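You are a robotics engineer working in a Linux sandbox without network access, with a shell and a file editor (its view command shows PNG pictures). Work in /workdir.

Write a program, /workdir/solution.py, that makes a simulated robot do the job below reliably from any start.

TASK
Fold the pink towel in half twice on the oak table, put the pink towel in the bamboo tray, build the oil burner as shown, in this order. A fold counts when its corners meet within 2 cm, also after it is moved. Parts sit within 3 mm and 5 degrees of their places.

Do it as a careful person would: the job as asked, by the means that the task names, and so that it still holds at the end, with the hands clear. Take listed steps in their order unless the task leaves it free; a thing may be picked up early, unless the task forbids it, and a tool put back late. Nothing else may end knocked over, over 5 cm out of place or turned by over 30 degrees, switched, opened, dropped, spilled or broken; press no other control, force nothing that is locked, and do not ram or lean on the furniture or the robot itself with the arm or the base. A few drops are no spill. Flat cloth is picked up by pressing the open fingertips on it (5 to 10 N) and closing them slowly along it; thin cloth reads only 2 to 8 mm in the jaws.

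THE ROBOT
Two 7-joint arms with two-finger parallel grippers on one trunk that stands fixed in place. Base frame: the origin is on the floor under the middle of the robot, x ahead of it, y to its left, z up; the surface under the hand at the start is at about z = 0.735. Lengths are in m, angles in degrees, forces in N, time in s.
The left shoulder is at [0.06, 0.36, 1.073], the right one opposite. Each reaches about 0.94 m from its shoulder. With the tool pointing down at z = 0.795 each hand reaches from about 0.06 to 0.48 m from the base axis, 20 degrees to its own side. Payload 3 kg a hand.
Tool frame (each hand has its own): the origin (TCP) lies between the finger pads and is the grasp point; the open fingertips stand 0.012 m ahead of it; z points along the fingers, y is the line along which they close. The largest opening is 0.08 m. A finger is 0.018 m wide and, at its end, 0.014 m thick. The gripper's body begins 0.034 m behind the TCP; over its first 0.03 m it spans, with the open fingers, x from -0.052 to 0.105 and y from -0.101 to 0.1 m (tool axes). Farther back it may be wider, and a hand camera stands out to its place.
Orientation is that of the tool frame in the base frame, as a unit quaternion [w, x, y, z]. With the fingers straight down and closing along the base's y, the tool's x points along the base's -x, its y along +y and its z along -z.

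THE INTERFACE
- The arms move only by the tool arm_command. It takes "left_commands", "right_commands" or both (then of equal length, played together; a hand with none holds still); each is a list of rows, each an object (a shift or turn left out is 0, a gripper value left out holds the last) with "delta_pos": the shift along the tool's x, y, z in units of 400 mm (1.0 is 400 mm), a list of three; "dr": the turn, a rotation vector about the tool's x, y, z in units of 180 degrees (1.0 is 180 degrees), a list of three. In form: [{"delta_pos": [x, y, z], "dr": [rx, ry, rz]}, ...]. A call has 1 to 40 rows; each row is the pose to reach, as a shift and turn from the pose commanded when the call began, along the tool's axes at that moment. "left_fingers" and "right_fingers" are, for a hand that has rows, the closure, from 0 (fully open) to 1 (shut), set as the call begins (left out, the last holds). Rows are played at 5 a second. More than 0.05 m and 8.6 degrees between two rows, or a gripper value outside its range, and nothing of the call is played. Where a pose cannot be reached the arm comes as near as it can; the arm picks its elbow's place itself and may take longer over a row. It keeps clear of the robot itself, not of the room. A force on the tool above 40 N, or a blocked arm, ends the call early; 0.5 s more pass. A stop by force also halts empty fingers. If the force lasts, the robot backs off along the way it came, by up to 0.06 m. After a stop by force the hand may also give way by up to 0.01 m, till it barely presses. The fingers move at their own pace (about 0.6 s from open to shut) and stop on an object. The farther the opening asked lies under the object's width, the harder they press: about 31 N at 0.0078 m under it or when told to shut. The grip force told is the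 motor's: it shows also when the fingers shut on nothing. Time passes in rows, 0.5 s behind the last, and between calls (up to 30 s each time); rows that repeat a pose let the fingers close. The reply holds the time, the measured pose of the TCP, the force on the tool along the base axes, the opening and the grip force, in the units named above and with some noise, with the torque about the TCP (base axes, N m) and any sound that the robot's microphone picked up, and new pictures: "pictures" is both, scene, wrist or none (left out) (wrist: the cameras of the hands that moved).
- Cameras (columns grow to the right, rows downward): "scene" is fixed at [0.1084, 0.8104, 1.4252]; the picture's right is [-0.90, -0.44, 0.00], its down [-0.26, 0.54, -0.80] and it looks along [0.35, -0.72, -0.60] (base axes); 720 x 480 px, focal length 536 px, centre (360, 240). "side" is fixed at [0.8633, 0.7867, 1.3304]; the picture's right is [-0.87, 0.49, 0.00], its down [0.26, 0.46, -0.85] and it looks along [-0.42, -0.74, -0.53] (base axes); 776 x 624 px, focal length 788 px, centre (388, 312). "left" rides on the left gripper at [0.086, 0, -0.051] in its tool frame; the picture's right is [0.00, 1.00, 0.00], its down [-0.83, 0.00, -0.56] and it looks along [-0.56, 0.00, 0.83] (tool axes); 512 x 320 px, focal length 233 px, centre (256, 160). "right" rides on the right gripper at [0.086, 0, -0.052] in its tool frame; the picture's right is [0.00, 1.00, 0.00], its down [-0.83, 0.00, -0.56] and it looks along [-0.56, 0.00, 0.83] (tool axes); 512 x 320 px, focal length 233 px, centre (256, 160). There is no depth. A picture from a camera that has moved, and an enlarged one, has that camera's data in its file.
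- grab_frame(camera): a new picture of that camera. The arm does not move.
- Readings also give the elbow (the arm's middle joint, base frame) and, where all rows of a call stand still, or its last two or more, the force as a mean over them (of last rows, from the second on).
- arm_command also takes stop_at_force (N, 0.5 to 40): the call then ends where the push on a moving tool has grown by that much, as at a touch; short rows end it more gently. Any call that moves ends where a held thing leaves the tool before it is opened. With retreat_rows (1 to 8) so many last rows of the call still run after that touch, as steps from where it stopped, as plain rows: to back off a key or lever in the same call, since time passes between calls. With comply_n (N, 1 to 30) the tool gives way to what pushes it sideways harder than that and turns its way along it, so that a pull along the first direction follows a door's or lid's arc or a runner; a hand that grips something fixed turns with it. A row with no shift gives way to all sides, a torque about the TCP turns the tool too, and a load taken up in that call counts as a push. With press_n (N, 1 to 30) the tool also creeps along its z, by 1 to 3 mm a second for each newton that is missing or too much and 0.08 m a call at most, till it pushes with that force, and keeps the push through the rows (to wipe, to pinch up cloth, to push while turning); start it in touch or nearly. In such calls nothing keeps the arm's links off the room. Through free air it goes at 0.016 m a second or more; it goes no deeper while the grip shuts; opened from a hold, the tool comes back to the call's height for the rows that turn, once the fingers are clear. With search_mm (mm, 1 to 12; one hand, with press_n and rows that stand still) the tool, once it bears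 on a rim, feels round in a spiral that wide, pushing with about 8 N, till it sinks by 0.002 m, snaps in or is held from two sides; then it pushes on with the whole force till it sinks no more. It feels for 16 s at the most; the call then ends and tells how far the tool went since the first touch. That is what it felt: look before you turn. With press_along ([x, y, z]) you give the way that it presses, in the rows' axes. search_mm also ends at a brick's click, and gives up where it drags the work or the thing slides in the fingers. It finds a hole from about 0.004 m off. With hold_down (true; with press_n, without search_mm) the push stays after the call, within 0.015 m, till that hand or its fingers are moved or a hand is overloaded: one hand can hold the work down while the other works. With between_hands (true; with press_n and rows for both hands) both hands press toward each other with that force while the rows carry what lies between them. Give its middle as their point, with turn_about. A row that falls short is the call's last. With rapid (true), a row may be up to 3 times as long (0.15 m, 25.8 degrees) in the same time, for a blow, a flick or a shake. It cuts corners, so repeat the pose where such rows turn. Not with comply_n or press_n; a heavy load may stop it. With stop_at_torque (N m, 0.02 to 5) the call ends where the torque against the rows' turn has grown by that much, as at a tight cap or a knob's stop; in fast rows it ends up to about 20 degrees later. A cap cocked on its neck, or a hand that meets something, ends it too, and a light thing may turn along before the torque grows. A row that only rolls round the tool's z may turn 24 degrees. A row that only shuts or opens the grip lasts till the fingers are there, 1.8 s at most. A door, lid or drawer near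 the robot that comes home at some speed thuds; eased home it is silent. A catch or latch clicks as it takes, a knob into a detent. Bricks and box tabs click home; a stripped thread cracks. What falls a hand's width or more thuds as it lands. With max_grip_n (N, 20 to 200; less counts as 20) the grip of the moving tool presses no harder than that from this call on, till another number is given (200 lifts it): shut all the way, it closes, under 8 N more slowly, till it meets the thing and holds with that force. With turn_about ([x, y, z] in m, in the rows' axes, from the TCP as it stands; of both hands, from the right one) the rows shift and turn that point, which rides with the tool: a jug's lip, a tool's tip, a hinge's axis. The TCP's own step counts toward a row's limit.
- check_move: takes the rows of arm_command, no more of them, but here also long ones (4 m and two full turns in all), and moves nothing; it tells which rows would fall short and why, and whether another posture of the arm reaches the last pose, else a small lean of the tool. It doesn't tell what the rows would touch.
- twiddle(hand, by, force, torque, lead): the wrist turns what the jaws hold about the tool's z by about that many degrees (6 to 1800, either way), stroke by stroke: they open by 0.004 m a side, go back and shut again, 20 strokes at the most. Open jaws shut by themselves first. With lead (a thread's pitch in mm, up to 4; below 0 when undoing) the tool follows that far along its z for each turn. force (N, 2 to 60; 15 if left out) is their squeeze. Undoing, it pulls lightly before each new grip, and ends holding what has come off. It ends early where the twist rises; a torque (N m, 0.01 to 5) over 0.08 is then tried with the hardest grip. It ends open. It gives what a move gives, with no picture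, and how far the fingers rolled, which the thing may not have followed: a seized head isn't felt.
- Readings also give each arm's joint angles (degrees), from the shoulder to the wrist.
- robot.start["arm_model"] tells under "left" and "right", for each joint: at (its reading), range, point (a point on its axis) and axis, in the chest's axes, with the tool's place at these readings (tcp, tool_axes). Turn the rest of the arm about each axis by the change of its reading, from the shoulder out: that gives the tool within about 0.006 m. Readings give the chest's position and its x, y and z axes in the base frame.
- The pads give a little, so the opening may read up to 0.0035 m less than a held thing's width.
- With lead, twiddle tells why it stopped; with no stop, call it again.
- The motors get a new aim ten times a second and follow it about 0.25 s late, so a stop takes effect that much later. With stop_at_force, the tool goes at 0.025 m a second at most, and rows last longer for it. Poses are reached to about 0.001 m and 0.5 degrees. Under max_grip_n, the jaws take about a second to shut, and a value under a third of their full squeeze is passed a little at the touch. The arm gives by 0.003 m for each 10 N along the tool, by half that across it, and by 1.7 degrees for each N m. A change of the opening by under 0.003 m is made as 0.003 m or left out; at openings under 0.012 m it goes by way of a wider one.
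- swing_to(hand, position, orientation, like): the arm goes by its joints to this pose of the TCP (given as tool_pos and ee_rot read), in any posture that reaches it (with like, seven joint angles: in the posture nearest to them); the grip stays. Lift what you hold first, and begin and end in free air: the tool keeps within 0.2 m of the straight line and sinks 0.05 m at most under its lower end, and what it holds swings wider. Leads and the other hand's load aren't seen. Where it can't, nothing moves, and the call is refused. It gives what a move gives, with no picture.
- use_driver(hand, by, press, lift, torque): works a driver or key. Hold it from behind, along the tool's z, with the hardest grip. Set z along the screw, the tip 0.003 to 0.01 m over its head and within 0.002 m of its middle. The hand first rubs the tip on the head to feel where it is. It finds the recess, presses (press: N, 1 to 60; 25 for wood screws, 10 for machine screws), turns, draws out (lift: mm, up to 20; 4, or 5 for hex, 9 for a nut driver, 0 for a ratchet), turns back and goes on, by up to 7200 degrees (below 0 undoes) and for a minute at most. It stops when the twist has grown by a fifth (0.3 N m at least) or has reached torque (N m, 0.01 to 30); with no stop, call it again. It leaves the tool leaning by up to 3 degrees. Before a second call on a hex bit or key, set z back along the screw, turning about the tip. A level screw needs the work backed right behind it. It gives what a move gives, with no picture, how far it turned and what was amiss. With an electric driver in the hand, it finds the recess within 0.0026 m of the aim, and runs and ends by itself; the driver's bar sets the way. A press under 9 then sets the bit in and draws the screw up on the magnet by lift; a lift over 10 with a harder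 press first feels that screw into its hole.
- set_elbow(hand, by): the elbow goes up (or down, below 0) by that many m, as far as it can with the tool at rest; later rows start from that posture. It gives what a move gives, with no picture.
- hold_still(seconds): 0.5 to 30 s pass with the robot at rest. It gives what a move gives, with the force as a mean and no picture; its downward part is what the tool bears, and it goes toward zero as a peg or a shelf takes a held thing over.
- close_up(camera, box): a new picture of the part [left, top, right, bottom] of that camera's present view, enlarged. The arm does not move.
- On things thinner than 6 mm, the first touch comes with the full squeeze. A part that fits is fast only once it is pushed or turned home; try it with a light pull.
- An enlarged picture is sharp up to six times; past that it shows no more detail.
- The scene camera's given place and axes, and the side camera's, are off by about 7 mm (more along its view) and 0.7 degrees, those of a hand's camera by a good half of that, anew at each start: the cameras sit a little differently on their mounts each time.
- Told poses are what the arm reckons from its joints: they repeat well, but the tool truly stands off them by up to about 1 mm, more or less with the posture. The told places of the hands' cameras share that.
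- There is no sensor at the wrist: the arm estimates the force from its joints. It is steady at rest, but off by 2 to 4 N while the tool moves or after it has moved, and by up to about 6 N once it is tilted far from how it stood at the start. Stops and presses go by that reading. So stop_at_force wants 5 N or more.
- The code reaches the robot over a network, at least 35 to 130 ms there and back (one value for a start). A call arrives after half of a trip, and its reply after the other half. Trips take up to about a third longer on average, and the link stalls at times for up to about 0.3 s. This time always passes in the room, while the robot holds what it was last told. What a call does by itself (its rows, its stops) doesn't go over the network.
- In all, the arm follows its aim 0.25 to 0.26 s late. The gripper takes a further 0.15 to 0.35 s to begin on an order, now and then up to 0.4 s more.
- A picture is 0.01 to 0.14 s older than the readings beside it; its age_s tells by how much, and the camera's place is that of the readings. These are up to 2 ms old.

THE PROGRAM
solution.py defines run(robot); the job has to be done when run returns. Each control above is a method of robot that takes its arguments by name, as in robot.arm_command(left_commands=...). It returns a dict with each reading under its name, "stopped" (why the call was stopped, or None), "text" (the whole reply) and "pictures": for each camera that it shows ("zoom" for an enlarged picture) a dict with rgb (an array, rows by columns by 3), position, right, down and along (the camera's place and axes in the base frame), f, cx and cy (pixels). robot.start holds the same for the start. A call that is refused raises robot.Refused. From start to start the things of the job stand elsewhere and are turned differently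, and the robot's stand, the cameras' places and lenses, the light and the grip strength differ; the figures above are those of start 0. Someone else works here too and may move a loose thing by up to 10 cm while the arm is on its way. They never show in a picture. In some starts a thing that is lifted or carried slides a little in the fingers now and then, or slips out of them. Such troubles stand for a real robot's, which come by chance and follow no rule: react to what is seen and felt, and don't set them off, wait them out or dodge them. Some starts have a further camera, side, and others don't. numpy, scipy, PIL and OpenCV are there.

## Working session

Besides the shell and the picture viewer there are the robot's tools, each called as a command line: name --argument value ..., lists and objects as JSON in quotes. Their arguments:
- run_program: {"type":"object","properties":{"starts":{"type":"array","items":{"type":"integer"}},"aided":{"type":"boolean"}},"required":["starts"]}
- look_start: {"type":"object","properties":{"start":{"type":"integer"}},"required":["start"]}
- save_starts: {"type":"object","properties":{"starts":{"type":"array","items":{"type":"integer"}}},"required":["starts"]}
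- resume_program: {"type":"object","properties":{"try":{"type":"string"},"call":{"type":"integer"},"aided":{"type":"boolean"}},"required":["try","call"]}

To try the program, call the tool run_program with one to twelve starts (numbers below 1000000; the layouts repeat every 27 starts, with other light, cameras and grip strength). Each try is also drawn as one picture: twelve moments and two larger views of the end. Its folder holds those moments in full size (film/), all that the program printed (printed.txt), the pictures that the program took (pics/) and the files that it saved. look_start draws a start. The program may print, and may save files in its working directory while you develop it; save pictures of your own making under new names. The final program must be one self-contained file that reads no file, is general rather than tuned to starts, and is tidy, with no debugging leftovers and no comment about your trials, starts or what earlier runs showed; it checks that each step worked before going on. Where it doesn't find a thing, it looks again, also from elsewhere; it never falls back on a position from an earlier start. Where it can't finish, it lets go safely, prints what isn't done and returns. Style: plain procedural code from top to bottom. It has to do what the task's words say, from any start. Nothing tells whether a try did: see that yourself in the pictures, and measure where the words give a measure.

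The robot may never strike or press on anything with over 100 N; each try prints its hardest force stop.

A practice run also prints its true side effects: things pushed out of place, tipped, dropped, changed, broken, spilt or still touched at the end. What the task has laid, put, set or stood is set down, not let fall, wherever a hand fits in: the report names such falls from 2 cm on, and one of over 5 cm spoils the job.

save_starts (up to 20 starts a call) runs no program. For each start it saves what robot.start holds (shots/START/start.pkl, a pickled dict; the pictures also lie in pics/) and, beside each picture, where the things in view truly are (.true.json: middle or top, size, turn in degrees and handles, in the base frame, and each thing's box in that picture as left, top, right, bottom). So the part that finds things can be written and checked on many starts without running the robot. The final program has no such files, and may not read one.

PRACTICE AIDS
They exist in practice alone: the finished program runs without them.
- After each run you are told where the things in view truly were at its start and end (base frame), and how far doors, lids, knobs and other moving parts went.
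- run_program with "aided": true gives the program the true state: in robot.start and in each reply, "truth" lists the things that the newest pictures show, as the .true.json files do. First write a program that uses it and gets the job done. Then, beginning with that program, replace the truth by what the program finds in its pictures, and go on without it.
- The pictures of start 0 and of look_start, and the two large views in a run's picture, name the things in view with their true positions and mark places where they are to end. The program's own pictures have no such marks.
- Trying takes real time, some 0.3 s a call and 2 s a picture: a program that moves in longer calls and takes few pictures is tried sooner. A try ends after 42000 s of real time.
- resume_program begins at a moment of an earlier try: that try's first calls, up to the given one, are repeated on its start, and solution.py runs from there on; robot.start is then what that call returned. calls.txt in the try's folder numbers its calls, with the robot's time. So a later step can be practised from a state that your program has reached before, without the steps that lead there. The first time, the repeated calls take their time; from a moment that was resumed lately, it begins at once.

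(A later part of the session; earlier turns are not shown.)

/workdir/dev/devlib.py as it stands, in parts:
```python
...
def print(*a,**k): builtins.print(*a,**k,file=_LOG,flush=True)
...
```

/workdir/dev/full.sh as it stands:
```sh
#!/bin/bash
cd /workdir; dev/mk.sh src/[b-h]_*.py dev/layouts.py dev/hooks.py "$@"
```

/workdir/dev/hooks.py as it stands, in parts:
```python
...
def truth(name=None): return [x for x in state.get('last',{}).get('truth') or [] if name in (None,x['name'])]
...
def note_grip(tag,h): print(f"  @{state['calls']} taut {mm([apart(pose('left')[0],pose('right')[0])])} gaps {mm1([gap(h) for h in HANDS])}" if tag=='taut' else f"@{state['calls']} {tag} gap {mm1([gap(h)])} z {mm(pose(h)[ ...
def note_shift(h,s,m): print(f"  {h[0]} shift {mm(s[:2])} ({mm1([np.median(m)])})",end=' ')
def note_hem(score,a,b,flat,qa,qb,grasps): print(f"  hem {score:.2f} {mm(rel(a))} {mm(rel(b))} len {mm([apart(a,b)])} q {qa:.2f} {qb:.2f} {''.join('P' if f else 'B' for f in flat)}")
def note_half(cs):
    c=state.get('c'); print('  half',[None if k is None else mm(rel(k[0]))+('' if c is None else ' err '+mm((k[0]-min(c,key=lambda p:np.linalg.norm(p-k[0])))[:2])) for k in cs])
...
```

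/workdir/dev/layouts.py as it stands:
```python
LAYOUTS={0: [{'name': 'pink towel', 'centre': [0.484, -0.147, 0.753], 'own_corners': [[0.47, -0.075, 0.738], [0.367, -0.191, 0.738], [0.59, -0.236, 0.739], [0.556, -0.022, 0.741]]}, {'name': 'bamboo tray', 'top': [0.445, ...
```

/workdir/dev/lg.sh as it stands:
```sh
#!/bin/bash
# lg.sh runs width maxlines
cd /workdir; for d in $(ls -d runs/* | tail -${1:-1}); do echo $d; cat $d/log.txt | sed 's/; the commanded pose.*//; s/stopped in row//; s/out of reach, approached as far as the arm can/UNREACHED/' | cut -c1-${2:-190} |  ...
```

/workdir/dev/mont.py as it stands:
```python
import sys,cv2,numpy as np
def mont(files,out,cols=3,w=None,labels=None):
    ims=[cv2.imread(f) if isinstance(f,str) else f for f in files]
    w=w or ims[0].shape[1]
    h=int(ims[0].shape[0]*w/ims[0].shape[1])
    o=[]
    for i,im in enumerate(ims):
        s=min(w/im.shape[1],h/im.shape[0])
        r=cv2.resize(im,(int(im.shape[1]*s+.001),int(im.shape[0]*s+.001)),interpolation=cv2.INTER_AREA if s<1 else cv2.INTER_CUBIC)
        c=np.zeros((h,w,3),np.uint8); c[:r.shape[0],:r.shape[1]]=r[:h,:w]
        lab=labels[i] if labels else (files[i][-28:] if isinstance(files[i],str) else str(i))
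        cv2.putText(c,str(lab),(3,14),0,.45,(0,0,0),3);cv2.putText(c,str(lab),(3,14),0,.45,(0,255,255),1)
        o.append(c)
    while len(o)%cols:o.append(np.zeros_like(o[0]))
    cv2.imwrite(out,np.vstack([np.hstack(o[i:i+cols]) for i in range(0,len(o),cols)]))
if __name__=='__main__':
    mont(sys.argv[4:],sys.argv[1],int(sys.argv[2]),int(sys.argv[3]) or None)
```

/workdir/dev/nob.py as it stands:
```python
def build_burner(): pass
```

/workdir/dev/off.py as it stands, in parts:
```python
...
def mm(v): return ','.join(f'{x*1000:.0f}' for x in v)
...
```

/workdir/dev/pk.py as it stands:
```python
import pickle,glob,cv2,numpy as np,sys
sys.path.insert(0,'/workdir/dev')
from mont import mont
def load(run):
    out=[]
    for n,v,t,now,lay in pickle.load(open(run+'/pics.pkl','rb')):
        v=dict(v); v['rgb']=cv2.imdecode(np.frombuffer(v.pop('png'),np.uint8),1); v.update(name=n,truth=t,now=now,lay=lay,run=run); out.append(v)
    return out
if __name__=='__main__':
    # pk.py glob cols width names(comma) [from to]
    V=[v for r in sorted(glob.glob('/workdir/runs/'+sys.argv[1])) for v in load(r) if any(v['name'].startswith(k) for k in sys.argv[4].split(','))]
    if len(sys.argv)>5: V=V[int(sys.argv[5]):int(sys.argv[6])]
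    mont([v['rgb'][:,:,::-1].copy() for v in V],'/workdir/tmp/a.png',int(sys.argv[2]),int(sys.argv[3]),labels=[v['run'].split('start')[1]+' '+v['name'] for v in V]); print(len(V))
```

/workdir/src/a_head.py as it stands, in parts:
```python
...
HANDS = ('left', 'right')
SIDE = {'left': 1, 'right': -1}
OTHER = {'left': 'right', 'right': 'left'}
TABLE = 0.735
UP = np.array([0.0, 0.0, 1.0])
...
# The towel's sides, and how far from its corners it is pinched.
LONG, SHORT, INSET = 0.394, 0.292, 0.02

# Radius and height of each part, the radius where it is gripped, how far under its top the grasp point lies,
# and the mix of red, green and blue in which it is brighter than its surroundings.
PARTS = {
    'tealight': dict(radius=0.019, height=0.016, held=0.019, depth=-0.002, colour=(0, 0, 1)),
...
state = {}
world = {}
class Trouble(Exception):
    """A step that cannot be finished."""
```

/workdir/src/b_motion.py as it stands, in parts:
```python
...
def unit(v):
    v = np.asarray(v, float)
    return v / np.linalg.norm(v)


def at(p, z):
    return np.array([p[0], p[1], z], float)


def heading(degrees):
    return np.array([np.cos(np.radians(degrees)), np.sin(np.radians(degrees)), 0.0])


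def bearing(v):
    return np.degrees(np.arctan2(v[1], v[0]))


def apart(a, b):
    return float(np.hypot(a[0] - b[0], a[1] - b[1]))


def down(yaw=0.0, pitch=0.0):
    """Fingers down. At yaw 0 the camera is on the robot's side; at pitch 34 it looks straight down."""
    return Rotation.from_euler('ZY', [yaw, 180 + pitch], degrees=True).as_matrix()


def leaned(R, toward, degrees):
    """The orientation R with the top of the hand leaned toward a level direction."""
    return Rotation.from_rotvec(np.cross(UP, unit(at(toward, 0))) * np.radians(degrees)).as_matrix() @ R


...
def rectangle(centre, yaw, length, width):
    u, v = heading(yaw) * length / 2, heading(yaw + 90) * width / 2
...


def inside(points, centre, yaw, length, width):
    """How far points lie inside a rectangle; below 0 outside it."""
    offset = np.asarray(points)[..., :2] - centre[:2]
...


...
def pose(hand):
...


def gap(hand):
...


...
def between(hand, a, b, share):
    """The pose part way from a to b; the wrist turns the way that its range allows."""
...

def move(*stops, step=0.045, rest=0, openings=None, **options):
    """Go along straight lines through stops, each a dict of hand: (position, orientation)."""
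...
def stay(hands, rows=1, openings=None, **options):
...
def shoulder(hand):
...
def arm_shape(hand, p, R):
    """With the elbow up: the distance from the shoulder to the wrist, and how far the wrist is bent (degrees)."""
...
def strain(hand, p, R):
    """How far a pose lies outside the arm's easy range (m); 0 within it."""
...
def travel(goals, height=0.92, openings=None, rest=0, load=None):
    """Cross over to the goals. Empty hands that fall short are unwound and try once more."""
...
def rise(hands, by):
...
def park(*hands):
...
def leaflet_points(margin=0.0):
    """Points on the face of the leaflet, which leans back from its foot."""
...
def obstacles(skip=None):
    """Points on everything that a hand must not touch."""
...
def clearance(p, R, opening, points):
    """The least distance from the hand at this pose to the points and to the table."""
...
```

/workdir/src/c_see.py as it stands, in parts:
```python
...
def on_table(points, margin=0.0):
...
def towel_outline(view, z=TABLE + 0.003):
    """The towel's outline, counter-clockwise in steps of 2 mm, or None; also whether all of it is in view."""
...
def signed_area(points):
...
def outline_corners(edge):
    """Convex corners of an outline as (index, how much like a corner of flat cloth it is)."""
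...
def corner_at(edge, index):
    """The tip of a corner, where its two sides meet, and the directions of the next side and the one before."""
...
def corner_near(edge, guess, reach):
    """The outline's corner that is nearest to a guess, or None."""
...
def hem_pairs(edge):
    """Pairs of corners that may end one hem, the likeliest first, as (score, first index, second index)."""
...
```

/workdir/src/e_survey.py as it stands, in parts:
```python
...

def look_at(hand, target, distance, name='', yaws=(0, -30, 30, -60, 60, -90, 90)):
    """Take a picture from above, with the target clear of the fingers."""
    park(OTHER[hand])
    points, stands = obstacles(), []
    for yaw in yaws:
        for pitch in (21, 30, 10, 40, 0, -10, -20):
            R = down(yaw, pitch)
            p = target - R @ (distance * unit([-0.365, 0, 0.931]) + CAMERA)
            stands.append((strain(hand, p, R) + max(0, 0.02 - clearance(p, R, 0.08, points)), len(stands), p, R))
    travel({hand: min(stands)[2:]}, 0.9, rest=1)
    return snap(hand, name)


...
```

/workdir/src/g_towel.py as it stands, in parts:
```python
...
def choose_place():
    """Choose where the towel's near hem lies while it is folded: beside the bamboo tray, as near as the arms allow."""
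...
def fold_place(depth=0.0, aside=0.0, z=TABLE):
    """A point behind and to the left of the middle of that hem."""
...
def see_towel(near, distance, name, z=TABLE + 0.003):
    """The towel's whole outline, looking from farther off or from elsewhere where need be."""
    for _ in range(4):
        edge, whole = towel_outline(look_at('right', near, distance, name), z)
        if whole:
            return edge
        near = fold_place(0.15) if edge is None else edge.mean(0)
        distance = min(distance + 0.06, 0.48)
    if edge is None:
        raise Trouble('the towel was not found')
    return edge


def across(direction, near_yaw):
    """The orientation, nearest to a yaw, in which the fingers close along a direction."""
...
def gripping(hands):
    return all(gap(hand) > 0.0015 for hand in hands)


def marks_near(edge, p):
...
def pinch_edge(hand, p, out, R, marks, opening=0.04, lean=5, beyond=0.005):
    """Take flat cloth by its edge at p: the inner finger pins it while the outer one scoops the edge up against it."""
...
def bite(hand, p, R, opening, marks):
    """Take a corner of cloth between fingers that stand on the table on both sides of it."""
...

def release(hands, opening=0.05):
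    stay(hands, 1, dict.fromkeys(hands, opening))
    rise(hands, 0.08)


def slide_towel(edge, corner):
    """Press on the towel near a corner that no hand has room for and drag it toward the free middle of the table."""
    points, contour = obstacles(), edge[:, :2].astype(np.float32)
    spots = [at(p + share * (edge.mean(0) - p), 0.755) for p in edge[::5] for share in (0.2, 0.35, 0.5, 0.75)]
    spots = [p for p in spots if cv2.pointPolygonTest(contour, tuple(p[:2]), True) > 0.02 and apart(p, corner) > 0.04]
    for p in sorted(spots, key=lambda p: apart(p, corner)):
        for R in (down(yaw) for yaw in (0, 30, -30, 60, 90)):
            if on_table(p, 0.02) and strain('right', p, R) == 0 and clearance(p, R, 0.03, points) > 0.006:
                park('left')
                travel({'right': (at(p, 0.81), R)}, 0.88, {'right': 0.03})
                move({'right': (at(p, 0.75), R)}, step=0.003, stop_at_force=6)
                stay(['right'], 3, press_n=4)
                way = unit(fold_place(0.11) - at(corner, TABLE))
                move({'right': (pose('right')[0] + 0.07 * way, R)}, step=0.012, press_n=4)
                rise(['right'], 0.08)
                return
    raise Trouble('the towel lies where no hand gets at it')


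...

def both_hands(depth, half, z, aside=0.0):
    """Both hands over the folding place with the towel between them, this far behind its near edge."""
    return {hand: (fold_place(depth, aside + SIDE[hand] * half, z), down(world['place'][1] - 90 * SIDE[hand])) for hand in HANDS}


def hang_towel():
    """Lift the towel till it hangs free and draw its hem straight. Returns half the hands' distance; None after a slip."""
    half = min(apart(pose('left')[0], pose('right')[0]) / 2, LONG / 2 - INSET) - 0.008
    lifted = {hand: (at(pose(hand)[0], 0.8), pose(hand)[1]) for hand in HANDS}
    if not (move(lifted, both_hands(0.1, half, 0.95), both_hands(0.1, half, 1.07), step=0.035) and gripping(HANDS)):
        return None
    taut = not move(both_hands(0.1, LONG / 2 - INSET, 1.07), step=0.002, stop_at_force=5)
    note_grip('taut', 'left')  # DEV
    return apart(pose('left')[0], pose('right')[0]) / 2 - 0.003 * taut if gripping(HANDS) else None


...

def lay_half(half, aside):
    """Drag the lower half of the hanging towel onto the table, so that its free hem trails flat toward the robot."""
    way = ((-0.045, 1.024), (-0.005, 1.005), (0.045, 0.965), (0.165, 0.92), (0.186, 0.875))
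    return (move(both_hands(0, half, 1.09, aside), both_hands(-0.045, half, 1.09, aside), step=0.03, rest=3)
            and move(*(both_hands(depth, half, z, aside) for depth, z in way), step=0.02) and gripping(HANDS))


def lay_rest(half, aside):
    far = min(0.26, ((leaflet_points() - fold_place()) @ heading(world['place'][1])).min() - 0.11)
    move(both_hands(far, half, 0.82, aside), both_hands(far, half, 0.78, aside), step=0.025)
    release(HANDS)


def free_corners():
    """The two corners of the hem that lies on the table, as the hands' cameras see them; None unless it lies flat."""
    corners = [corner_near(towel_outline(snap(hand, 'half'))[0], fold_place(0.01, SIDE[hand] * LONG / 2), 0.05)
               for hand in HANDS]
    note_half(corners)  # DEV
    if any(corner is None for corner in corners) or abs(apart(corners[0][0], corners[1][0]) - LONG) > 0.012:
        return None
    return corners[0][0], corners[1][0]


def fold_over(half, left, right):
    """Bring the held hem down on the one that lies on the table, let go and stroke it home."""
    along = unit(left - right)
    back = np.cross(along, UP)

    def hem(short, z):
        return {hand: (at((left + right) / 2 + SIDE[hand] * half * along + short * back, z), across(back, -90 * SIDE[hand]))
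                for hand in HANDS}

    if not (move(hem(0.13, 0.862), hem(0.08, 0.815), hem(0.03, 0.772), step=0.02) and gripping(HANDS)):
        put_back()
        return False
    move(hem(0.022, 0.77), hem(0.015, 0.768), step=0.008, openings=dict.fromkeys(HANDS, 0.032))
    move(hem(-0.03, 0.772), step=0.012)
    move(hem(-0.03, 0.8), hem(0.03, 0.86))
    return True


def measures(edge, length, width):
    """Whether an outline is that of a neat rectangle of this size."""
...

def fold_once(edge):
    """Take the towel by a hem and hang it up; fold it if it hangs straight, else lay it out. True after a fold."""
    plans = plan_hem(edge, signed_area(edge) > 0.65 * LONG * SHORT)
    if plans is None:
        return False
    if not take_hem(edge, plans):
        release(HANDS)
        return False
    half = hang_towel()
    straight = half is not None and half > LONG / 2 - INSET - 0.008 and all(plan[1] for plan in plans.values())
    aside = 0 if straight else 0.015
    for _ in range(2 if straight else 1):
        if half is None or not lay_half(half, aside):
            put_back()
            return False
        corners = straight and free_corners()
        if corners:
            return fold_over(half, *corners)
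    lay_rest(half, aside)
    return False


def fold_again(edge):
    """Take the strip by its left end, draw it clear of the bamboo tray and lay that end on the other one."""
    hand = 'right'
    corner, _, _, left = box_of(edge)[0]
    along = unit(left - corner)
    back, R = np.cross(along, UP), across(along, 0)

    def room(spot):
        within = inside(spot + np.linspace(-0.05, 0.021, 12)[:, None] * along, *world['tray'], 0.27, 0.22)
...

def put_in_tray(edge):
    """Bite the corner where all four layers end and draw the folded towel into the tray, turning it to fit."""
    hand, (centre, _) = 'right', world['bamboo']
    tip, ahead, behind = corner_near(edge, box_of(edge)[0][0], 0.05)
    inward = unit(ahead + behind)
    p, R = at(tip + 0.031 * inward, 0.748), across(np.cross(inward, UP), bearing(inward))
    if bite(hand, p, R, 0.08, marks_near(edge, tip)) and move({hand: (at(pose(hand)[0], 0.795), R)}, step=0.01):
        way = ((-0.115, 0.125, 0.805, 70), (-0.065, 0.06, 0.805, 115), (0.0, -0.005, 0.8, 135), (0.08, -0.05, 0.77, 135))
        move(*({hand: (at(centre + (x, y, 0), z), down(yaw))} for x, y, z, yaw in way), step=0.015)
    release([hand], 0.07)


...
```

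resume_program --try "030_start2" --call 130 --aided true

```text
start 2: the program ran to its end; ended at 295 s after 35 calls; force stops 0; side effects: none; picture: runs/047_start2/film.png
truly, at the start (base frame, m): pink towel middle [0.55, -0.074, 0.754], its own corners [[0.551, -0.006, 0.738], [0.428, -0.101, 0.738], [0.634, -0.185, 0.74], [0.641, 0.035, 0.741]], 34% lying open; oak table top [0.685, -0.09, 0.735], turned -90.0 degrees; bamboo tray top [0.545, -0.435, 0.74], turned -90.0 degrees; burner base middle [0.613, 0.245, 0.746], turned -90.0 degrees; unlit tealight middle [0.49, 0.094, 0.743], turned -142.0 degrees; burner chimney middle [0.748, 0.223, 0.769], turned -14.0 degrees; oil dish middle [0.482, 0.295, 0.749], turned 95.0 degrees; geranium oil bottle middle [0.432, 0.41, 0.765], turned -139.0 degrees; geranium oil bottle middle [0.462, 0.034, 0.765], turned 160.0 degrees; burner parts tray middle [0.535, 0.255, 0.739], turned -90.0 degrees; bamboo tray middle [0.545, -0.435, 0.745], turned -90.0 degrees; oil burner leaflet middle [0.824, -0.043, 0.868], turned -93.0 degrees
truly, at the end (base frame, m): pink towel middle [0.562, -0.44, 0.755], its own corners [[0.659, -0.514, 0.754], [0.651, -0.512, 0.751], [0.649, -0.514, 0.743], [0.655, -0.512, 0.769]], 24% lying open; oak table top [0.685, -0.09, 0.735], turned -90.0 degrees; bamboo tray top [0.545, -0.435, 0.74], turned -90.0 degrees; burner base middle [0.613, 0.245, 0.746], turned -90.0 degrees; unlit tealight middle [0.486, 0.188, 0.747], turned 8.0 degrees; burner chimney middle [0.748, 0.223, 0.769], turned -14.0 degrees; oil dish middle [0.482, 0.295, 0.749], turned 95.0 degrees; geranium oil bottle middle [0.432, 0.41, 0.765], turned -139.0 degrees; geranium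 oil bottle middle [0.526, 0.387, 0.765], turned 160.0 degrees; bamboo tray middle [0.545, -0.435, 0.745], turned -90.0 degrees; burner parts tray middle [0.535, 0.255, 0.739], turned -90.0 degrees
truly, parts that move: foot soak pump slides from 0 (shut) to 13 (open) mm: -0 at the start, -0 to -0 on the way, -0 at the end; tan lotion pump slides from 0 (shut) to 13 (open) mm: -0 at the start, -0 to -0 on the way, -0 at the end
```

resume_program --try "030_start8" --call 159 --aided true

```text
start 8: the program ran to its end; ended at 355 s after 35 calls; force stops 0; side effects: none; picture: runs/048_start8/film.png
truly, at the start (base frame, m): pink towel middle [0.531, -0.011, 0.754], its own corners [[0.498, 0.057, 0.738], [0.431, -0.084, 0.738], [0.66, -0.074, 0.739], [0.541, 0.123, 0.738]], 33% lying open; oak table top [0.635, -0.04, 0.735], turned -90.0 degrees; bamboo tray top [0.495, -0.385, 0.74], turned -90.0 degrees; burner base middle [0.563, 0.295, 0.746], turned -90.0 degrees; unlit tealight middle [0.483, 0.228, 0.747], turned -147.0 degrees; burner chimney middle [0.391, 0.335, 0.773], turned -169.0 degrees; oil dish middle [0.396, 0.109, 0.745], turned 22.0 degrees; geranium oil bottle middle [0.681, 0.257, 0.765], turned 138.0 degrees; geranium oil bottle middle [0.33, 0.258, 0.765], turned 41.0 degrees; burner parts tray middle [0.485, 0.305, 0.739], turned -90.0 degrees; oil burner leaflet middle [0.848, -0.075, 0.868], turned -93.0 degrees; bamboo tray middle [0.495, -0.385, 0.745], turned -90.0 degrees
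truly, at the end (base frame, m): pink towel middle [0.512, -0.381, 0.752], its own corners [[0.613, -0.459, 0.753], [0.604, -0.45, 0.748], [0.6, -0.452, 0.743], [0.601, -0.448, 0.761]], 26% lying open; oak table top [0.635, -0.04, 0.735], turned -90.0 degrees; bamboo tray top [0.495, -0.385, 0.74], turned -90.0 degrees; burner base middle [0.563, 0.295, 0.746], turned -90.0 degrees; unlit tealight middle [0.483, 0.228, 0.747], turned -147.0 degrees; burner chimney middle [0.391, 0.335, 0.773], turned -169.0 degrees; oil dish middle [0.396, 0.241, 0.749], turned -68.0 degrees; geranium oil bottle middle [0.677, 0.283, 0.765], turned 138.0 degrees; geranium oil bottle middle [0.396, 0.443, 0.765], turned 91.0 degrees; bamboo tray middle [0.495, -0.385, 0.745], turned -90.0 degrees; burner parts tray middle [0.485, 0.305, 0.739], turned -90.0 degrees; oil burner leaflet middle [0.848, -0.075, 0.868], turned -93.0 degrees; face scrub tube middle [0.564, -0.812, 1.125], turned -179.0 degrees
```

```bash
cd /workdir && dev/lg.sh 2 150 12; python3 dev/pk.py '04[78]_*' 4 400 top,tray
```

```text
runs/047_start2
before 4 2,2,6 -1,-1,12 3,0,22 | tcp 45,-88,207
@5 PACKET spread 4 : 2,2,6 -1,-1,12 3,0,22 | centre-tray -97,257
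  r shift -4,2 (0.7)    r [44, 22, -13, 156, 58, 5, -68] @15 bite gap 11.5 z 750
bite at -153,186,-5
pivot at -24,145,26
after 10 2,-2,8 0,-10,11 2,-6,25 | tcp 38,-3,86
@35 TRAY spread 10 : 2,2,8 10,0,11 6,2,26 | centre-tray 16,-4
  box 204,154 fill 0.91
END t 294.9 calls 35
runs/048_start8
before 18 3,1,6 -5,-4,13 13,-1,20 | tcp 35,-95,204
@5 PACKET spread 18 : 3,1,6 -5,-4,13 13,-1,20 | centre-tray -77,264
  r shift 0,4 (0.6) @15 bite gap 12.5 z 752
bite at -124,187,-3
pivot at 8,157,27
after 16 2,-4,5 -7,-13,10 4,-1,18 | tcp 32,-10,89
@35 TRAY spread 16 : 4,2,5 13,-7,10 1,4,18 | centre-tray 14,3
  box 210,157 fill 0.91
END t 355.3 calls 35
14
```

View /workdir/tmp/a.png

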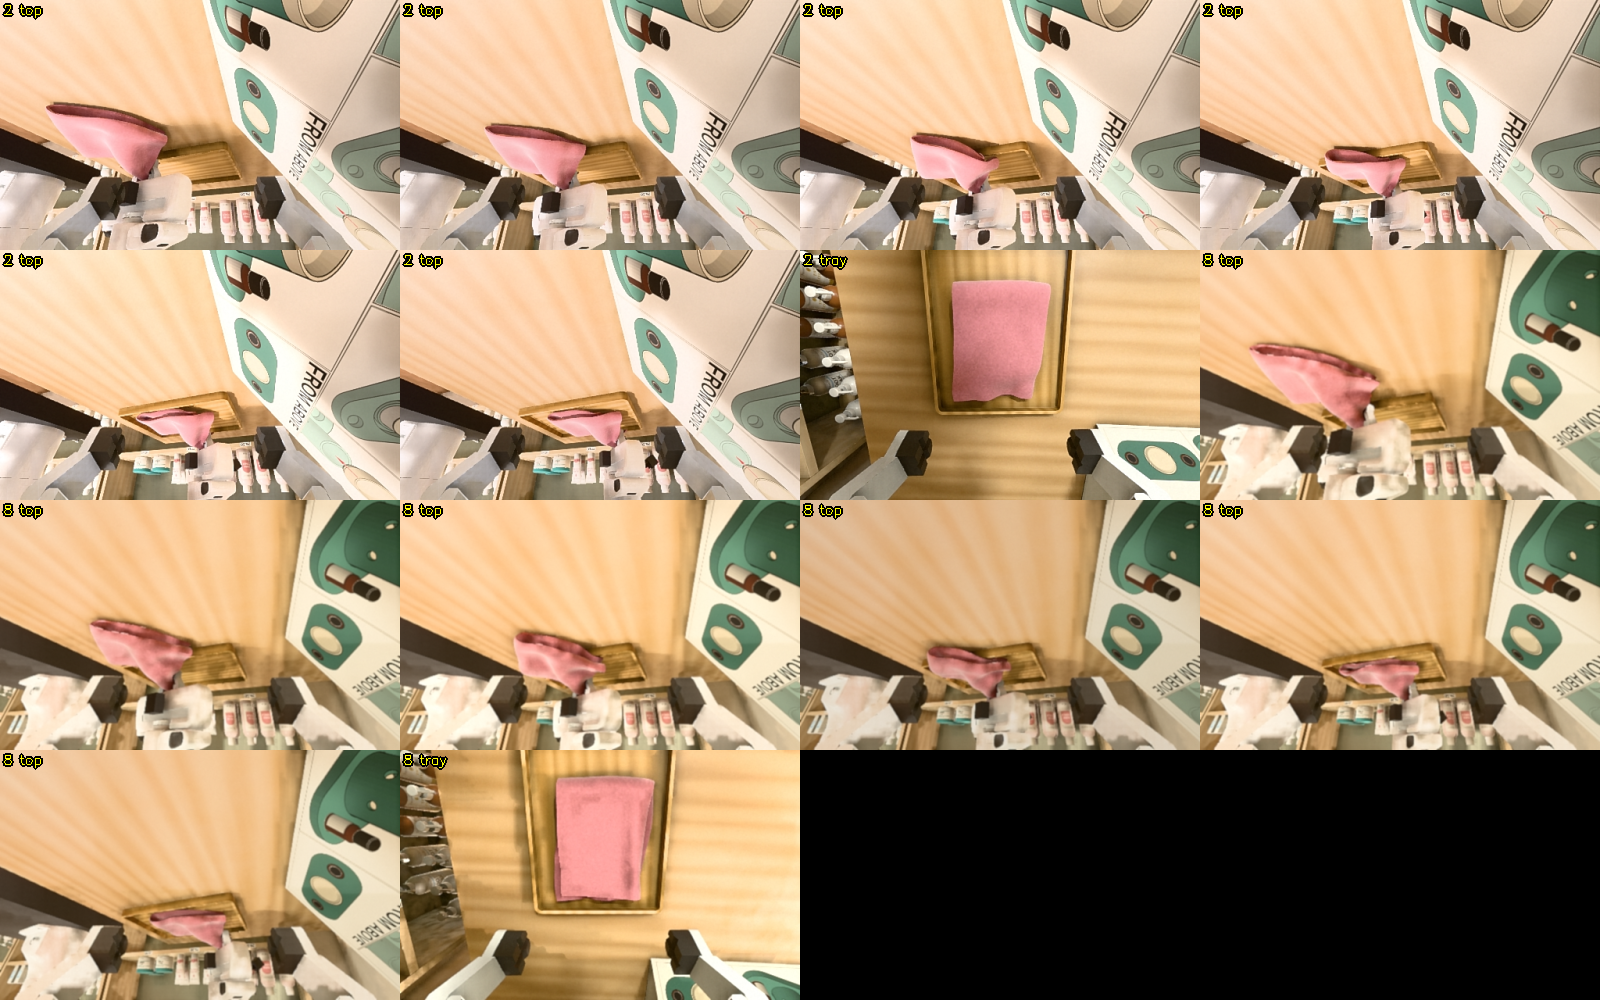

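resume_program --try "030_start5" --call 124 --aided true

```text
start 5: the program ran to its end; ended at 277 s after 35 calls; force stops 0; side effects: none; picture: runs/049_start5/film.png
truly, at the start (base frame, m): pink towel middle [0.576, -0.082, 0.755], its own corners [[0.574, -0.012, 0.738], [0.458, -0.119, 0.738], [0.675, -0.184, 0.74], [0.64, 0.035, 0.738]], 32% lying open; oak table top [0.685, -0.09, 0.735], turned -90.0 degrees; bamboo tray top [0.545, -0.435, 0.74], turned -90.0 degrees; burner base middle [0.663, 0.135, 0.746], turned -102.0 degrees; unlit tealight middle [0.378, 0.168, 0.743], turned -67.0 degrees; burner chimney middle [0.425, 0.45, 0.769], turned -5.0 degrees; oil dish middle [0.643, 0.396, 0.745], turned 69.0 degrees; geranium oil bottle middle [0.588, 0.144, 0.769], turned 2.0 degrees; geranium oil bottle middle [0.46, 0.334, 0.765], turned -103.0 degrees; burner parts tray middle [0.589, 0.161, 0.739], turned -102.0 degrees; bamboo tray middle [0.545, -0.435, 0.745], turned -90.0 degrees; oil burner leaflet middle [0.888, 0.007, 0.868], turned -91.0 degrees
truly, at the end (base frame, m): pink towel middle [0.56, -0.425, 0.752], its own corners [[0.652, -0.508, 0.751], [0.646, -0.502, 0.748], [0.636, -0.509, 0.747], [0.632, -0.509, 0.761]], 26% lying open; oak table top [0.685, -0.09, 0.735], turned -90.0 degrees; bamboo tray top [0.545, -0.435, 0.74], turned -90.0 degrees; burner base middle [0.665, 0.132, 0.746], turned -100.0 degrees; unlit tealight middle [0.378, 0.168, 0.743], turned -67.0 degrees; burner chimney middle [0.425, 0.45, 0.769], turned -5.0 degrees; oil dish middle [0.643, 0.396, 0.745], turned 69.0 degrees; geranium oil bottle middle [0.584, 0.225, 0.769], turned 5.0 degrees; geranium oil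 bottle middle [0.46, 0.334, 0.765], turned -103.0 degrees; bamboo tray middle [0.545, -0.435, 0.745], turned -90.0 degrees; till cash key middle [0.259, 0.637, 1.074], slid to -0.0 (shut 0.0, open 0.002); till void key middle [0.259, 0.706, 1.096], slid to -0.0 (shut 0.0, open 0.002)
truly, parts that move: till cash key slides from 0 (shut) to 2 (open) mm: -0 at the start, -0 to -0 on the way, -0 at the end; till void key slides from 0 (shut) to 2 (open) mm: -0 at the start, -0 to -0 on the way, -0 at the end
```

resume_program --try "030_start14" --call 285 --aided true

```text
start 14: the program ran to its end; ended at 589 s after 35 calls; force stops 0; side effects: none; picture: runs/050_start14/film.png
truly, at the start (base frame, m): pink towel middle [0.593, 0.058, 0.754], its own corners [[0.547, 0.117, 0.738], [0.511, -0.036, 0.738], [0.724, 0.027, 0.74], [0.595, 0.181, 0.751]], 32% lying open; oak table top [0.635, 0.06, 0.735], turned -90.0 degrees; bamboo tray top [0.495, -0.285, 0.74], turned -90.0 degrees; burner base middle [0.618, 0.281, 0.746], turned -89.0 degrees; unlit tealight middle [0.499, 0.272, 0.747], turned 32.0 degrees; burner chimney middle [0.517, 0.343, 0.773], turned -89.0 degrees; oil dish middle [0.338, 0.194, 0.745], turned 5.0 degrees; geranium oil bottle middle [0.365, 0.315, 0.765], turned 80.0 degrees; geranium oil bottle middle [0.386, 0.573, 0.765], turned -41.0 degrees; bamboo tray middle [0.495, -0.285, 0.745], turned -90.0 degrees; burner parts tray middle [0.54, 0.289, 0.739], turned -89.0 degrees; oil burner leaflet middle [0.839, 0.116, 0.868], turned -92.0 degrees
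truly, at the end (base frame, m): pink towel middle [0.508, -0.288, 0.754], its own corners [[0.604, -0.35, 0.759], [0.602, -0.359, 0.763], [0.594, -0.358, 0.755], [0.591, -0.351, 0.78]], 24% lying open; oak table top [0.635, 0.06, 0.735], turned -90.0 degrees; bamboo tray top [0.495, -0.285, 0.74], turned -90.0 degrees; burner base middle [0.613, 0.239, 0.746], turned -74.0 degrees; unlit tealight middle [0.489, 0.252, 0.747], turned 27.0 degrees; burner chimney middle [0.518, 0.442, 0.769], turned -89.0 degrees; oil dish middle [0.458, 0.502, 0.745], turned -130.0 degrees; geranium oil bottle middle [0.399, 0.422, 0.765], turned 80.0 degrees; geranium oil bottle middle [0.386, 0.573, 0.765], turned -41.0 degrees; bamboo tray middle [0.495, -0.285, 0.745], turned -90.0 degrees; burner parts tray middle [0.548, 0.231, 0.739], turned -73.0 degrees
```

```bash
cd /workdir; dev/lg.sh 2 150 12; python3 dev/pk.py "$(ls runs | tail -2 | head -1 | cut -c1-2)*" 4 400 tray; ls runs | tail -5
```

```text
runs/049_start5
before 14 -1,0,6 -1,-10,10 3,3,19 | tcp 41,-105,205
@5 PACKET spread 14 : -1,0,6 -1,-10,10 3,3,19 | centre-tray -98,246
  r shift -3,1 (1.0)    r [32, 21, -5, 157, 49, 2, -64] @15 bite gap 6.9 z 750
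bite at -150,167,-5
pivot at -21,127,26
after 20 7,-10,1 1,-16,4 0,4,14 | tcp 27,1,88
@35 TRAY spread 20 : 10,7,1 16,1,4 -4,0,14 | centre-tray 14,7
  box 213,156 fill 0.92
END t 277.1 calls 35
runs/050_start14
before 27 -4,-1,7 2,3,11 22,6,25 | tcp 38,-91,203
@5 PACKET spread 27 : -4,-1,7 2,3,11 22,6,25 | centre-tray -88,247
  r shift -2,-2 (0.7) @15 bite gap 12.1 z 751
bite at -146,176,-4
pivot at -21,125,27
after 14 -1,-8,8 8,-10,4 7,3,25 | tcp 30,-3,75
@35 TRAY spread 14 : 10,8,4 8,-1,8 -3,7,25 | centre-tray 12,-6
  box 205,153 fill 0.89
END t 588.5 calls 35
9
046_start2
047_start2
048_start8
049_start5
050_start14
```

```bash
cd /workdir && cat > dev/g1.py <<'E'
exec(open('/workdir/dev/off.py').read())
exec(open('/workdir/src/g_towel.py').read())
def setup(n):
    L=LAYOUTS[n]; g=lambda k:[t for t in L if t['name']==k]
    b=g('bamboo tray')[0]; b=np.array(b.get('top') or b['centre'])
    world.clear(); world.update(bamboo=(at(b,.755),0),front=b[0]-.2,middle=b[1]+.345)
    t=g('burner parts tray')[0]; world['tray']=at(t['centre'],.744),t['yaw']
    t=g('burner base')[0]; world['base']=at(t['centre'],.753),t['yaw']
    t=g('oil burner leaflet')[0]; world['leaflet']=at(np.array(t['centre'])-.0965*heading(t['yaw']+90),TABLE),t['yaw']+90
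    choose_place()
def rel(p): o,y=world['place']; return np.stack([(np.array(p)-o)@heading(y),(np.array(p)-o)@heading(y+90)],-1)
if __name__=='__main__':
  for n in sorted(LAYOUTS):
    try: setup(n)
    except IndexError: print(n,'incomplete'); continue
    c=rel(rectangle(*world['tray'],.27,.22)); k=np.argmin(c[:,0]+c[:,1])
    pin=fold_place(0.015,0.185)
    s=[]
    for h,a in(('left',-.11),('right',.03)):
        p=fold_place(0.1,a,1.22); R=down(-90*SIDE[h])
        for R2 in (R,leaned(R,shoulder(h)-p,25)): sp,b=arm_shape(h,p,R2); s.append(f'{sp:.2f}/{b:.0f}')
    print(n,'place',mm(world['place'][0][:2]),f"{world['place'][1]:.0f}",'tray corner',mm(c[k]),f"yaw {(world['tray'][1]-world['place'][1])%180-90:.0f}",'pinch in',mm([inside(pin,*world['tray'],.27,.22)]),'leaf',mm([rel(leaflet_points())[:,0].min()]),*s)
E
python3 dev/g1.py
```

```text
0 place 364,-110 7 tray corner 85,221 yaw -9 pinch in -64 leaf 287 0.71/100 0.61/54 0.54/82 0.44/50
1 place 340,-10 2 tray corner -7,230 yaw -2 pinch in -45 leaf 326 0.63/86 0.54/49 0.57/83 0.48/49
2 place 378,-110 3 tray corner 57,228 yaw -3 pinch in -44 leaf 331 0.72/107 0.62/54 0.55/82 0.45/49
3 incomplete
4 place 470,-110 0 tray corner 58,227 yaw -19 pinch in -54 leaf 403 0.77/105 0.67/61 0.61/84 0.51/49
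5 place 378,-110 3 tray corner 83,158 yaw -15 pinch in -72 leaf 405 0.72/107 0.62/54 0.55/82 0.45/49
6 place 378,-110 3 tray corner 164,126 yaw 18 pinch in -123 leaf 384 0.72/107 0.62/54 0.55/82 0.45/49
7 place 340,-10 2 tray corner -7,230 yaw -2 pinch in -45 leaf 343 0.63/86 0.54/49 0.57/83 0.48/49
8 place 349,-60 7 tray corner 55,225 yaw -7 pinch in -45 leaf 361 0.67/90 0.57/51 0.55/82 0.46/49
9 place 364,-110 7 tray corner 102,135 yaw -8 pinch in -93 leaf 334 0.71/100 0.61/54 0.54/82 0.44/50
10 place 370,-10 0 tray corner 55,230 yaw 0 pinch in -45 leaf 342 0.65/88 0.55/50 0.59/83 0.49/49
11 place 364,-110 7 tray corner 64,234 yaw -8 pinch in -55 leaf 304 0.71/100 0.61/54 0.54/82 0.44/50
12 place 420,-60 0 tray corner 67,164 yaw -7 pinch in -54 leaf 357 0.71/99 0.61/53 0.59/84 0.50/49
13 incomplete
14 place 341,40 -7 tray corner 77,122 yaw 8 pinch in -53 leaf 371 0.60/84 0.50/49 0.60/84 0.50/49
15 place 420,-60 0 tray corner 76,236 yaw -25 pinch in -72 leaf 422 0.71/99 0.61/53 0.59/84 0.50/49
16 place 378,-110 3 tray corner 130,360 yaw -28 pinch in -209 leaf 393 0.72/107 0.62/54 0.55/82 0.45/49
17 place 378,-110 3 tray corner 57,228 yaw -3 pinch in -44 leaf 338 0.72/107 0.62/54 0.55/82 0.45/49
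18 place 349,-60 7 tray corner -21,215 yaw -8 pinch in -25 leaf 296 0.67/90 0.57/51 0.55/82 0.46/49
19 place 349,-60 7 tray corner 99,271 yaw -17 pinch in -107 leaf 365 0.67/90 0.57/51 0.55/82 0.46/49
20 place 378,-110 3 tray corner 137,237 yaw 8 pinch in -128 leaf 341 0.72/107 0.62/54 0.55/82 0.45/49
21 place 364,-110 7 tray corner 39,227 yaw -7 pinch in -45 leaf 328 0.71/100 0.61/54 0.54/82 0.44/50
22 incomplete
23 place 378,-110 3 tray corner 57,228 yaw -3 pinch in -44 leaf 395 0.72/107 0.62/54 0.55/82 0.45/49
24 place 364,-110 7 tray corner -10,233 yaw -7 pinch in -45 leaf 295 0.71/100 0.61/54 0.54/82 0.44/50
25 place 340,-10 2 tray corner 75,274 yaw -15 pinch in -101 leaf 277 0.63/86 0.54/49 0.57/83 0.48/49
26 place 420,-60 0 tray corner 127,210 yaw -10 pinch in -106 leaf 352 0.71/99 0.61/53 0.59/84 0.50/49
```

```bash
cd /workdir && grep -h "taut" runs/02[4-9]*/log.txt runs/030*/log.txt | awk '{print $3}' | sort -n | tr '\n' ' '; cp src/g_towel.py tmp/g_old.py; python3 - <<'E'
s=open('/workdir/src/g_towel.py').read()
def sub(a,b,new):
    global s
    i=s.index(a); j=s.index(b) if b else len(s)
    s=s[:i]+new+s[j:]
s=s.replace("look_at('right', near, distance, name), z)","look_at('right', near, distance, name, opening=0.08), z)")
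s=s.replace("return all(gap(hand) > 0.0015 for hand in hands)","return all(0.0015 < gap(hand) < 0.02 for hand in hands)")
sub('def slide_towel','def both_hands','''def has_room(hand, p, R, points, openings=(0.05, 0.025, 0)):
    """Whether a hand can close at p without meeting anything but the towel."""
    return on_table(p) and strain(hand, at(p, 0.79), R) < 0.01 and all(clearance(p, R, opening, points) > 0.002 for opening in openings)


def plan_corner(hand, corner, flat, turn, points):
    """How a hand takes a corner: whether by an edge pinch, and the orientations for taking and for holding it."""
    tip, hem, side = corner
    hold = down(turn - 90 * SIDE[hand])
    for pinch in (flat, not flat):
        inward = hem if pinch else unit(hem + side)
        take, p = across(np.cross(inward, UP), turn - 90 * SIDE[hand]), tip + INSET * inward + 0.012 * pinch * side
        if has_room(hand, at(p, 0.752), take, points) and has_room(hand, at(p, 0.764), hold, points, [0.01]):
            return corner, pinch, take, hold
    return None


def plan_hem(edge, spread):
    """A plan for each hand to take a corner of the likeliest hem that both have room for; none if there is no such hem."""
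    points, quality = obstacles(), dict(outline_corners(edge))
    pairs = hem_pairs(edge)
    if spread:
        pairs = sorted(((score - 3 * (edge[i, 0] + edge[j, 0]) / 2, i, j) for score, i, j in pairs), reverse=True)
    for score, first, second in pairs:
        if score < pairs[0][0] - (1.0 if spread else 0.3):
            break
        (a, a_hem, a_side), (b, b_side, b_hem) = corner_at(edge, first), corner_at(edge, second)
        ends = sorted([((a, a_hem, a_side), quality[first]), ((b, b_hem, b_side), quality[second])], key=lambda end: -end[0][0][1])
        chord = unit(ends[0][0][0] - ends[1][0][0])
        plans = {hand: plan_corner(hand, corner, spread and sharp > 0.8 and abs(corner[1] @ chord) > 0.9, bearing(chord) - 90, points)
                 for hand, (corner, sharp) in zip(HANDS, ends)}
        note_hem(score, a, b, plans, quality[first], quality[second])  # DEV
        if all(plans.values()) and apart(a, b) > 0.21:
            return plans
    return {}


def take_corner(hand, edge, plan, bites=BITES):
    """Take a corner as planned, trying again if the fingers close on nothing."""
    (tip, hem, side), pinch, take, hold = plan
    marks, out = marks_near(edge, tip), -unit(side - (side @ hem) * hem)
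    for depth, opening in bites:
        if pinch:
            taken = pinch_edge(hand, tip + INSET * hem, out, take, marks)
        else:
            taken = bite(hand, tip + depth * unit(hem + side), take, opening, marks)
        if taken:
            return pinch or move({hand: (pose(hand)[0] + UP * 0.012, hold)})
        if pose(hand)[0][2] > 0.8:
            break
        release([hand])
    return False


def take_one(edge, indices, hands, bites=BITES):
    """Take the first of these corners of an outline that one of these hands has room for."""
    points = obstacles()
    for index in indices:
        tip, ahead, behind = corner = corner_at(edge, index)
        inward = unit(ahead + behind)
        for hand in hands:
            R = across(np.cross(inward, UP), -60 * SIDE[hand])
            if has_room(hand, at(tip + bites[0][0] * inward, 0.752), R, points):
                note_one(hand, tip, inward)  # DEV
                if not gripping([OTHER[hand]]):
                    park(OTHER[hand])
                return take_corner(hand, edge, (corner, False, R, R), bites)
    return False


def take_tip(hand, near, toward):
    """While the other hand holds the towel, take the corner that trails toward a point."""
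    edge = towel_outline(look_at(hand, near, 0.3, 'tip', opening=0.08))[0]
    indices = [] if edge is None else [index for index, _ in outline_corners(edge)]
    return take_one(edge, sorted(indices, key=lambda index: apart(edge[index], toward))[:1], [hand])


''')
sub('def hang_towel','def lay_half','''def hang_towel(widest):
    """Lift the towel till it hangs free and draw it straight between the hands. Returns half their distance; 0 after a slip."""
    half = min(apart(pose('left')[0], pose('right')[0]) / 2, widest) - 0.008
    lifted = {hand: (at(pose(hand)[0], max(0.8, pose(hand)[0][2])), pose(hand)[1]) for hand in HANDS}
    if not (move(lifted, both_hands(0.1, half, 0.95), both_hands(0.1, half, 1.07), step=0.035) and gripping(HANDS)):
        return 0
    taut = not move(both_hands(0.1, widest, 1.07), step=0.002, stop_at_force=5)
    note_grip('taut', 'left')  # DEV
    return apart(pose('left')[0], pose('right')[0]) / 2 - 0.003 * taut if gripping(HANDS) else 0


def trail_towel(hand, depth=0.1):
    """Let the towel hang from one hand and draw it sideways onto the table. Returns where its lowest corner trails."""
    other, landing = OTHER[hand], -0.04 - 0.07 * SIDE[hand]
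    if gripping(HANDS):
        move(both_hands(0.1, 0.12, 1.1), step=0.035)
    stay([other], 1, {other: 0.08})
    if pose(other)[0][2] > 0.9:
        move({other: (pose(other)[0] + 0.08 * SIDE[other] * heading(90), pose(other)[1])})
    park(other)
    p, R = pose(hand)
    top, hold = fold_place(depth, landing, 1.22), down(world['place'][1] - 90 * SIDE[hand])
    high = leaned(hold, shoulder(hand) - top, 25)
    if move({hand: (at(p, max(p[2], 0.82)), R)}, {hand: (at((p + top) / 2, max(p[2], 1.05)), hold)}, {hand: (top, high)}, step=0.03, rest=4):
        move({hand: (fold_place(depth, landing + 0.33 * SIDE[hand], 0.82), hold)}, step=0.025)
    return fold_place(depth, landing)


def put_back():
    """Lay down on the table what the hands still hold."""
    holding = [hand for hand in HANDS if gripping([hand])]
    if holding and pose(holding[0])[0][2] > 0.86:
        holding = holding[:1]
        trail_towel(holding[0])
    if holding:
        move({hand: (at(pose(hand)[0], 0.775), pose(hand)[1]) for hand in holding}, step=0.02)
    release([hand for hand in HANDS if gap(hand) < 0.02])


''')
sub('def lay_rest','def free_corners','''def lay_rest(half, aside):
    far = min(0.26, ((leaflet_points() - fold_place()) @ heading(world['place'][1])).min() - 0.11)
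    move(both_hands(far, half, 0.82, aside), step=0.025)


def find_hem(hand):
    """Pass the towel from hand to hand by its lowest corner till it hangs by its diagonal; then take the corner between.

    Returns half the hands' distance once they hold a long hem, else 0."""
    for turn in range(8):
        if not gripping([hand]):
            hand = OTHER[hand]
        if not gripping([hand]):
            break
        end = trail_towel(hand, 0.1 - 0.03 * (turn % 2))
        if not (gripping([hand]) and take_tip(OTHER[hand], end, end - 0.2 * SIDE[hand] * heading(90))):
            continue
        hand, half = OTHER[hand], hang_towel(0.24)
        if half > 0.205 and lay_half(half, -0.02):
            lay_rest(half, -0.02)
            hand = 'right'
            release([hand])
            if take_tip(hand, fold_place(0.08, -0.06), fold_place(0, -0.1)):
                half = hang_towel(0.24)
                if 0.16 < half < 0.195:
                    return half
    return 0


''')
s=s.replace('''    if not (move(hem(0.13, 0.862), hem(0.08, 0.815), hem(0.03, 0.772), step=0.02) and gripping(HANDS)):
        put_back()
        return False''','''    if not (move(hem(0.13, 0.862), hem(0.08, 0.815), hem(0.03, 0.772), step=0.02) and gripping(HANDS)):
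        return False''')
sub('def fold_once','def fold_again','''def take_towel(layered):
    """Look at the towel and hang it up by a long hem.

    Returns half the hands' distance, or 0 after a mishap, and whether both hands hold the hem flat."""
    edge = see_towel(fold_place(0.125), 0.39, 'spread')
    spread = signed_area(edge) > 0.65 * LONG * SHORT
    plans = plan_hem(edge, spread) if spread or not layered else {}
    if plans:
        park('right')
        if all(take_corner(hand, edge, plans[hand]) for hand in HANDS):
            flat = all(plan[1] for plan in plans.values())
            half = hang_towel(LONG / 2 - INSET)
            if half > 0.16 or pose('left')[0][2] < 0.86:
                return half, flat and half > LONG / 2 - INSET - 0.008
    else:
        corners = [index for index, _ in sorted(outline_corners(edge), key=lambda corner: -corner[1])]
        take_one(edge, corners + list(range(0, len(edge), 15)), HANDS, BITES[-1:] if layered else BITES)
    return find_hem(min(HANDS, key=gap)), False


def fold_once(layered):
    """Hang the towel up by a long hem; fold it if it hangs straight, else lay it out flat and take it anew."""
    for _ in range(10):
        half, straight = take_towel(layered)
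        aside = 0 if straight else 0.015
        for _ in range(2 if straight else 1):
            laid = half and lay_half(half, aside)
            corners = laid and straight and free_corners()
            if corners or not laid:
                break
        if corners and fold_over(half, *corners):
            return
        if laid and not corners:
            lay_rest(half, aside)
            layered = True
        put_back()
    raise Trouble('the towel could not be folded')


''')
sub('def put_in_tray',None,'''def put_in_tray(edge, corner):
    """Bite the corner where all four layers end and draw the folded towel into the tray, turning it to fit.

    Returns where that corner was left."""
    hand, (centre, _) = 'right', world['bamboo']
    tip, ahead, behind = corner_near(edge, corner, 0.2)
    inward = unit(ahead + behind)
    p, R = at(tip + 0.031 * inward, 0.748), across(np.cross(inward, UP), bearing(inward))
    if bite(hand, p, R, 0.08, marks_near(edge, tip)):
        p = at(pose(hand)[0], 0.782)
        stops = [(p + 0.135 * (inward - heading(yaw)), down(yaw)) for yaw in np.linspace(bearing(inward), max(105, bearing(inward)), 5)]
        way = ((-0.01, 0.08, 110), (0.0, 0.035, 115), (0.015, -0.01, 125), (0.04, -0.045, 135), (0.075, -0.058, 145))
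        stops += [(at(centre + (x, y, 0), 0.785), down(yaw)) for x, y, yaw in way if centre[1] + y < p[1] or yaw == 145]
        move(*({hand: stop} for stop in stops), step=0.012)
        tip = pose(hand)[0]
        move({hand: (at(tip, min(tip[2], 0.76)), pose(hand)[1])}, step=0.008)
    release([hand], 0.08)
    return tip


def fold_towel():
    """Fold the towel twice and put it in the tray, measuring it after each step; if it is untidy, start afresh."""
    folds = 0
    for turn in range(20):
        if folds == 0:
            fold_once(turn > 0)
            folds = 1
        elif folds == 1:
            edge = see_towel(fold_place(0.07), 0.3, 'strip', TABLE + 0.006)
            folds = 1 + fold_again(edge) if measures(edge, LONG, SHORT / 2) else 0
            corner, near = fold_place(0, -LONG / 2), fold_place(0.05, -0.07)
        else:
            edge = see_towel(near, 0.28, 'packet', TABLE + 0.014)
            if not measures(edge, LONG / 2, SHORT / 2):
                folds = 0
            elif inside(edge, *world['bamboo'], 0.284, 0.23).min() > -0.004:
                return
            else:
                corner = put_in_tray(edge, corner)
                near = world['bamboo'][0] if apart(corner, edge.mean(0)) > 0.2 else edge.mean(0)
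    raise Trouble('the towel does not lie folded in the tray')
''')
s=s.replace('''def release(hands, opening=0.05):
    stay(hands, 1, dict.fromkeys(hands, opening))
    rise(hands, 0.08)''','''def release(hands, opening=0.05):
    if hands:
        stay(hands, 1, dict.fromkeys(hands, opening))
        rise(hands, 0.08)''')
open('/workdir/src/g_towel.py','w').write(s)
s=open('/workdir/src/e_survey.py').read()
s=s.replace("yaws=(0, -30, 30, -60, 60, -90, 90)):","yaws=(0, -30, 30, -60, 60, -90, 90), opening=None):")
s=s.replace("    park(OTHER[hand])\n    points, stands","    if not gripping([OTHER[hand]]):\n        park(OTHER[hand])\n    points, stands")
s=s.replace("travel({hand: min(stands)[2:]}, 0.9, rest=1)","travel({hand: min(stands)[2:]}, 0.9, opening and {hand: opening}, rest=1)")
open('/workdir/src/e_survey.py','w').write(s)
s=open('/workdir/src/a_head.py').read()
s=s.replace("LONG, SHORT, INSET = 0.394, 0.292, 0.02\n","LONG, SHORT, INSET = 0.394, 0.292, 0.02\n\n# Tries at a corner: how far in from its tip the fingers stand, and their opening. The last takes the top layer alone.\nBITES = ((0.018, 0.054), (0.013, 0.044), (0.028, 0.074), (0.05, 0.04))\n")
open('/workdir/src/a_head.py','w').write(s)
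s=open('/workdir/dev/hooks.py').read()
i=s.index('def note_hem'); j=s.index('def note_half')
s=s[:i]+'''def note_hem(score,a,b,plans,qa,qb): print(f"  hem {score:.2f} {mm(rel(a))} {mm(rel(b))} len {mm([apart(a,b)])} q {qa:.2f} {qb:.2f} {''.join('-' if not p else 'P' if p[1] else 'B' for p in plans.values())}")
def note_one(h,tip,inward):
    t=truth('pink towel'); print(f"  @{state['calls']} one {h[0]} {mm(rel(tip))} dir {bearing(inward):.0f}",t and 'true '+mm([min(apart(tip,c) for c in t[0]['own_corners'])]))
'''+s[j:]
open('/workdir/dev/hooks.py','w').write(s)
E
dev/full.sh dev/nob.py
```

```text
207 276 297 301 302 303 304 307 309 309 311 313 314 316 344 349 350 351 353 353 353 353 354 354 354 355 355 359 362 364 365 367 367 383 
```

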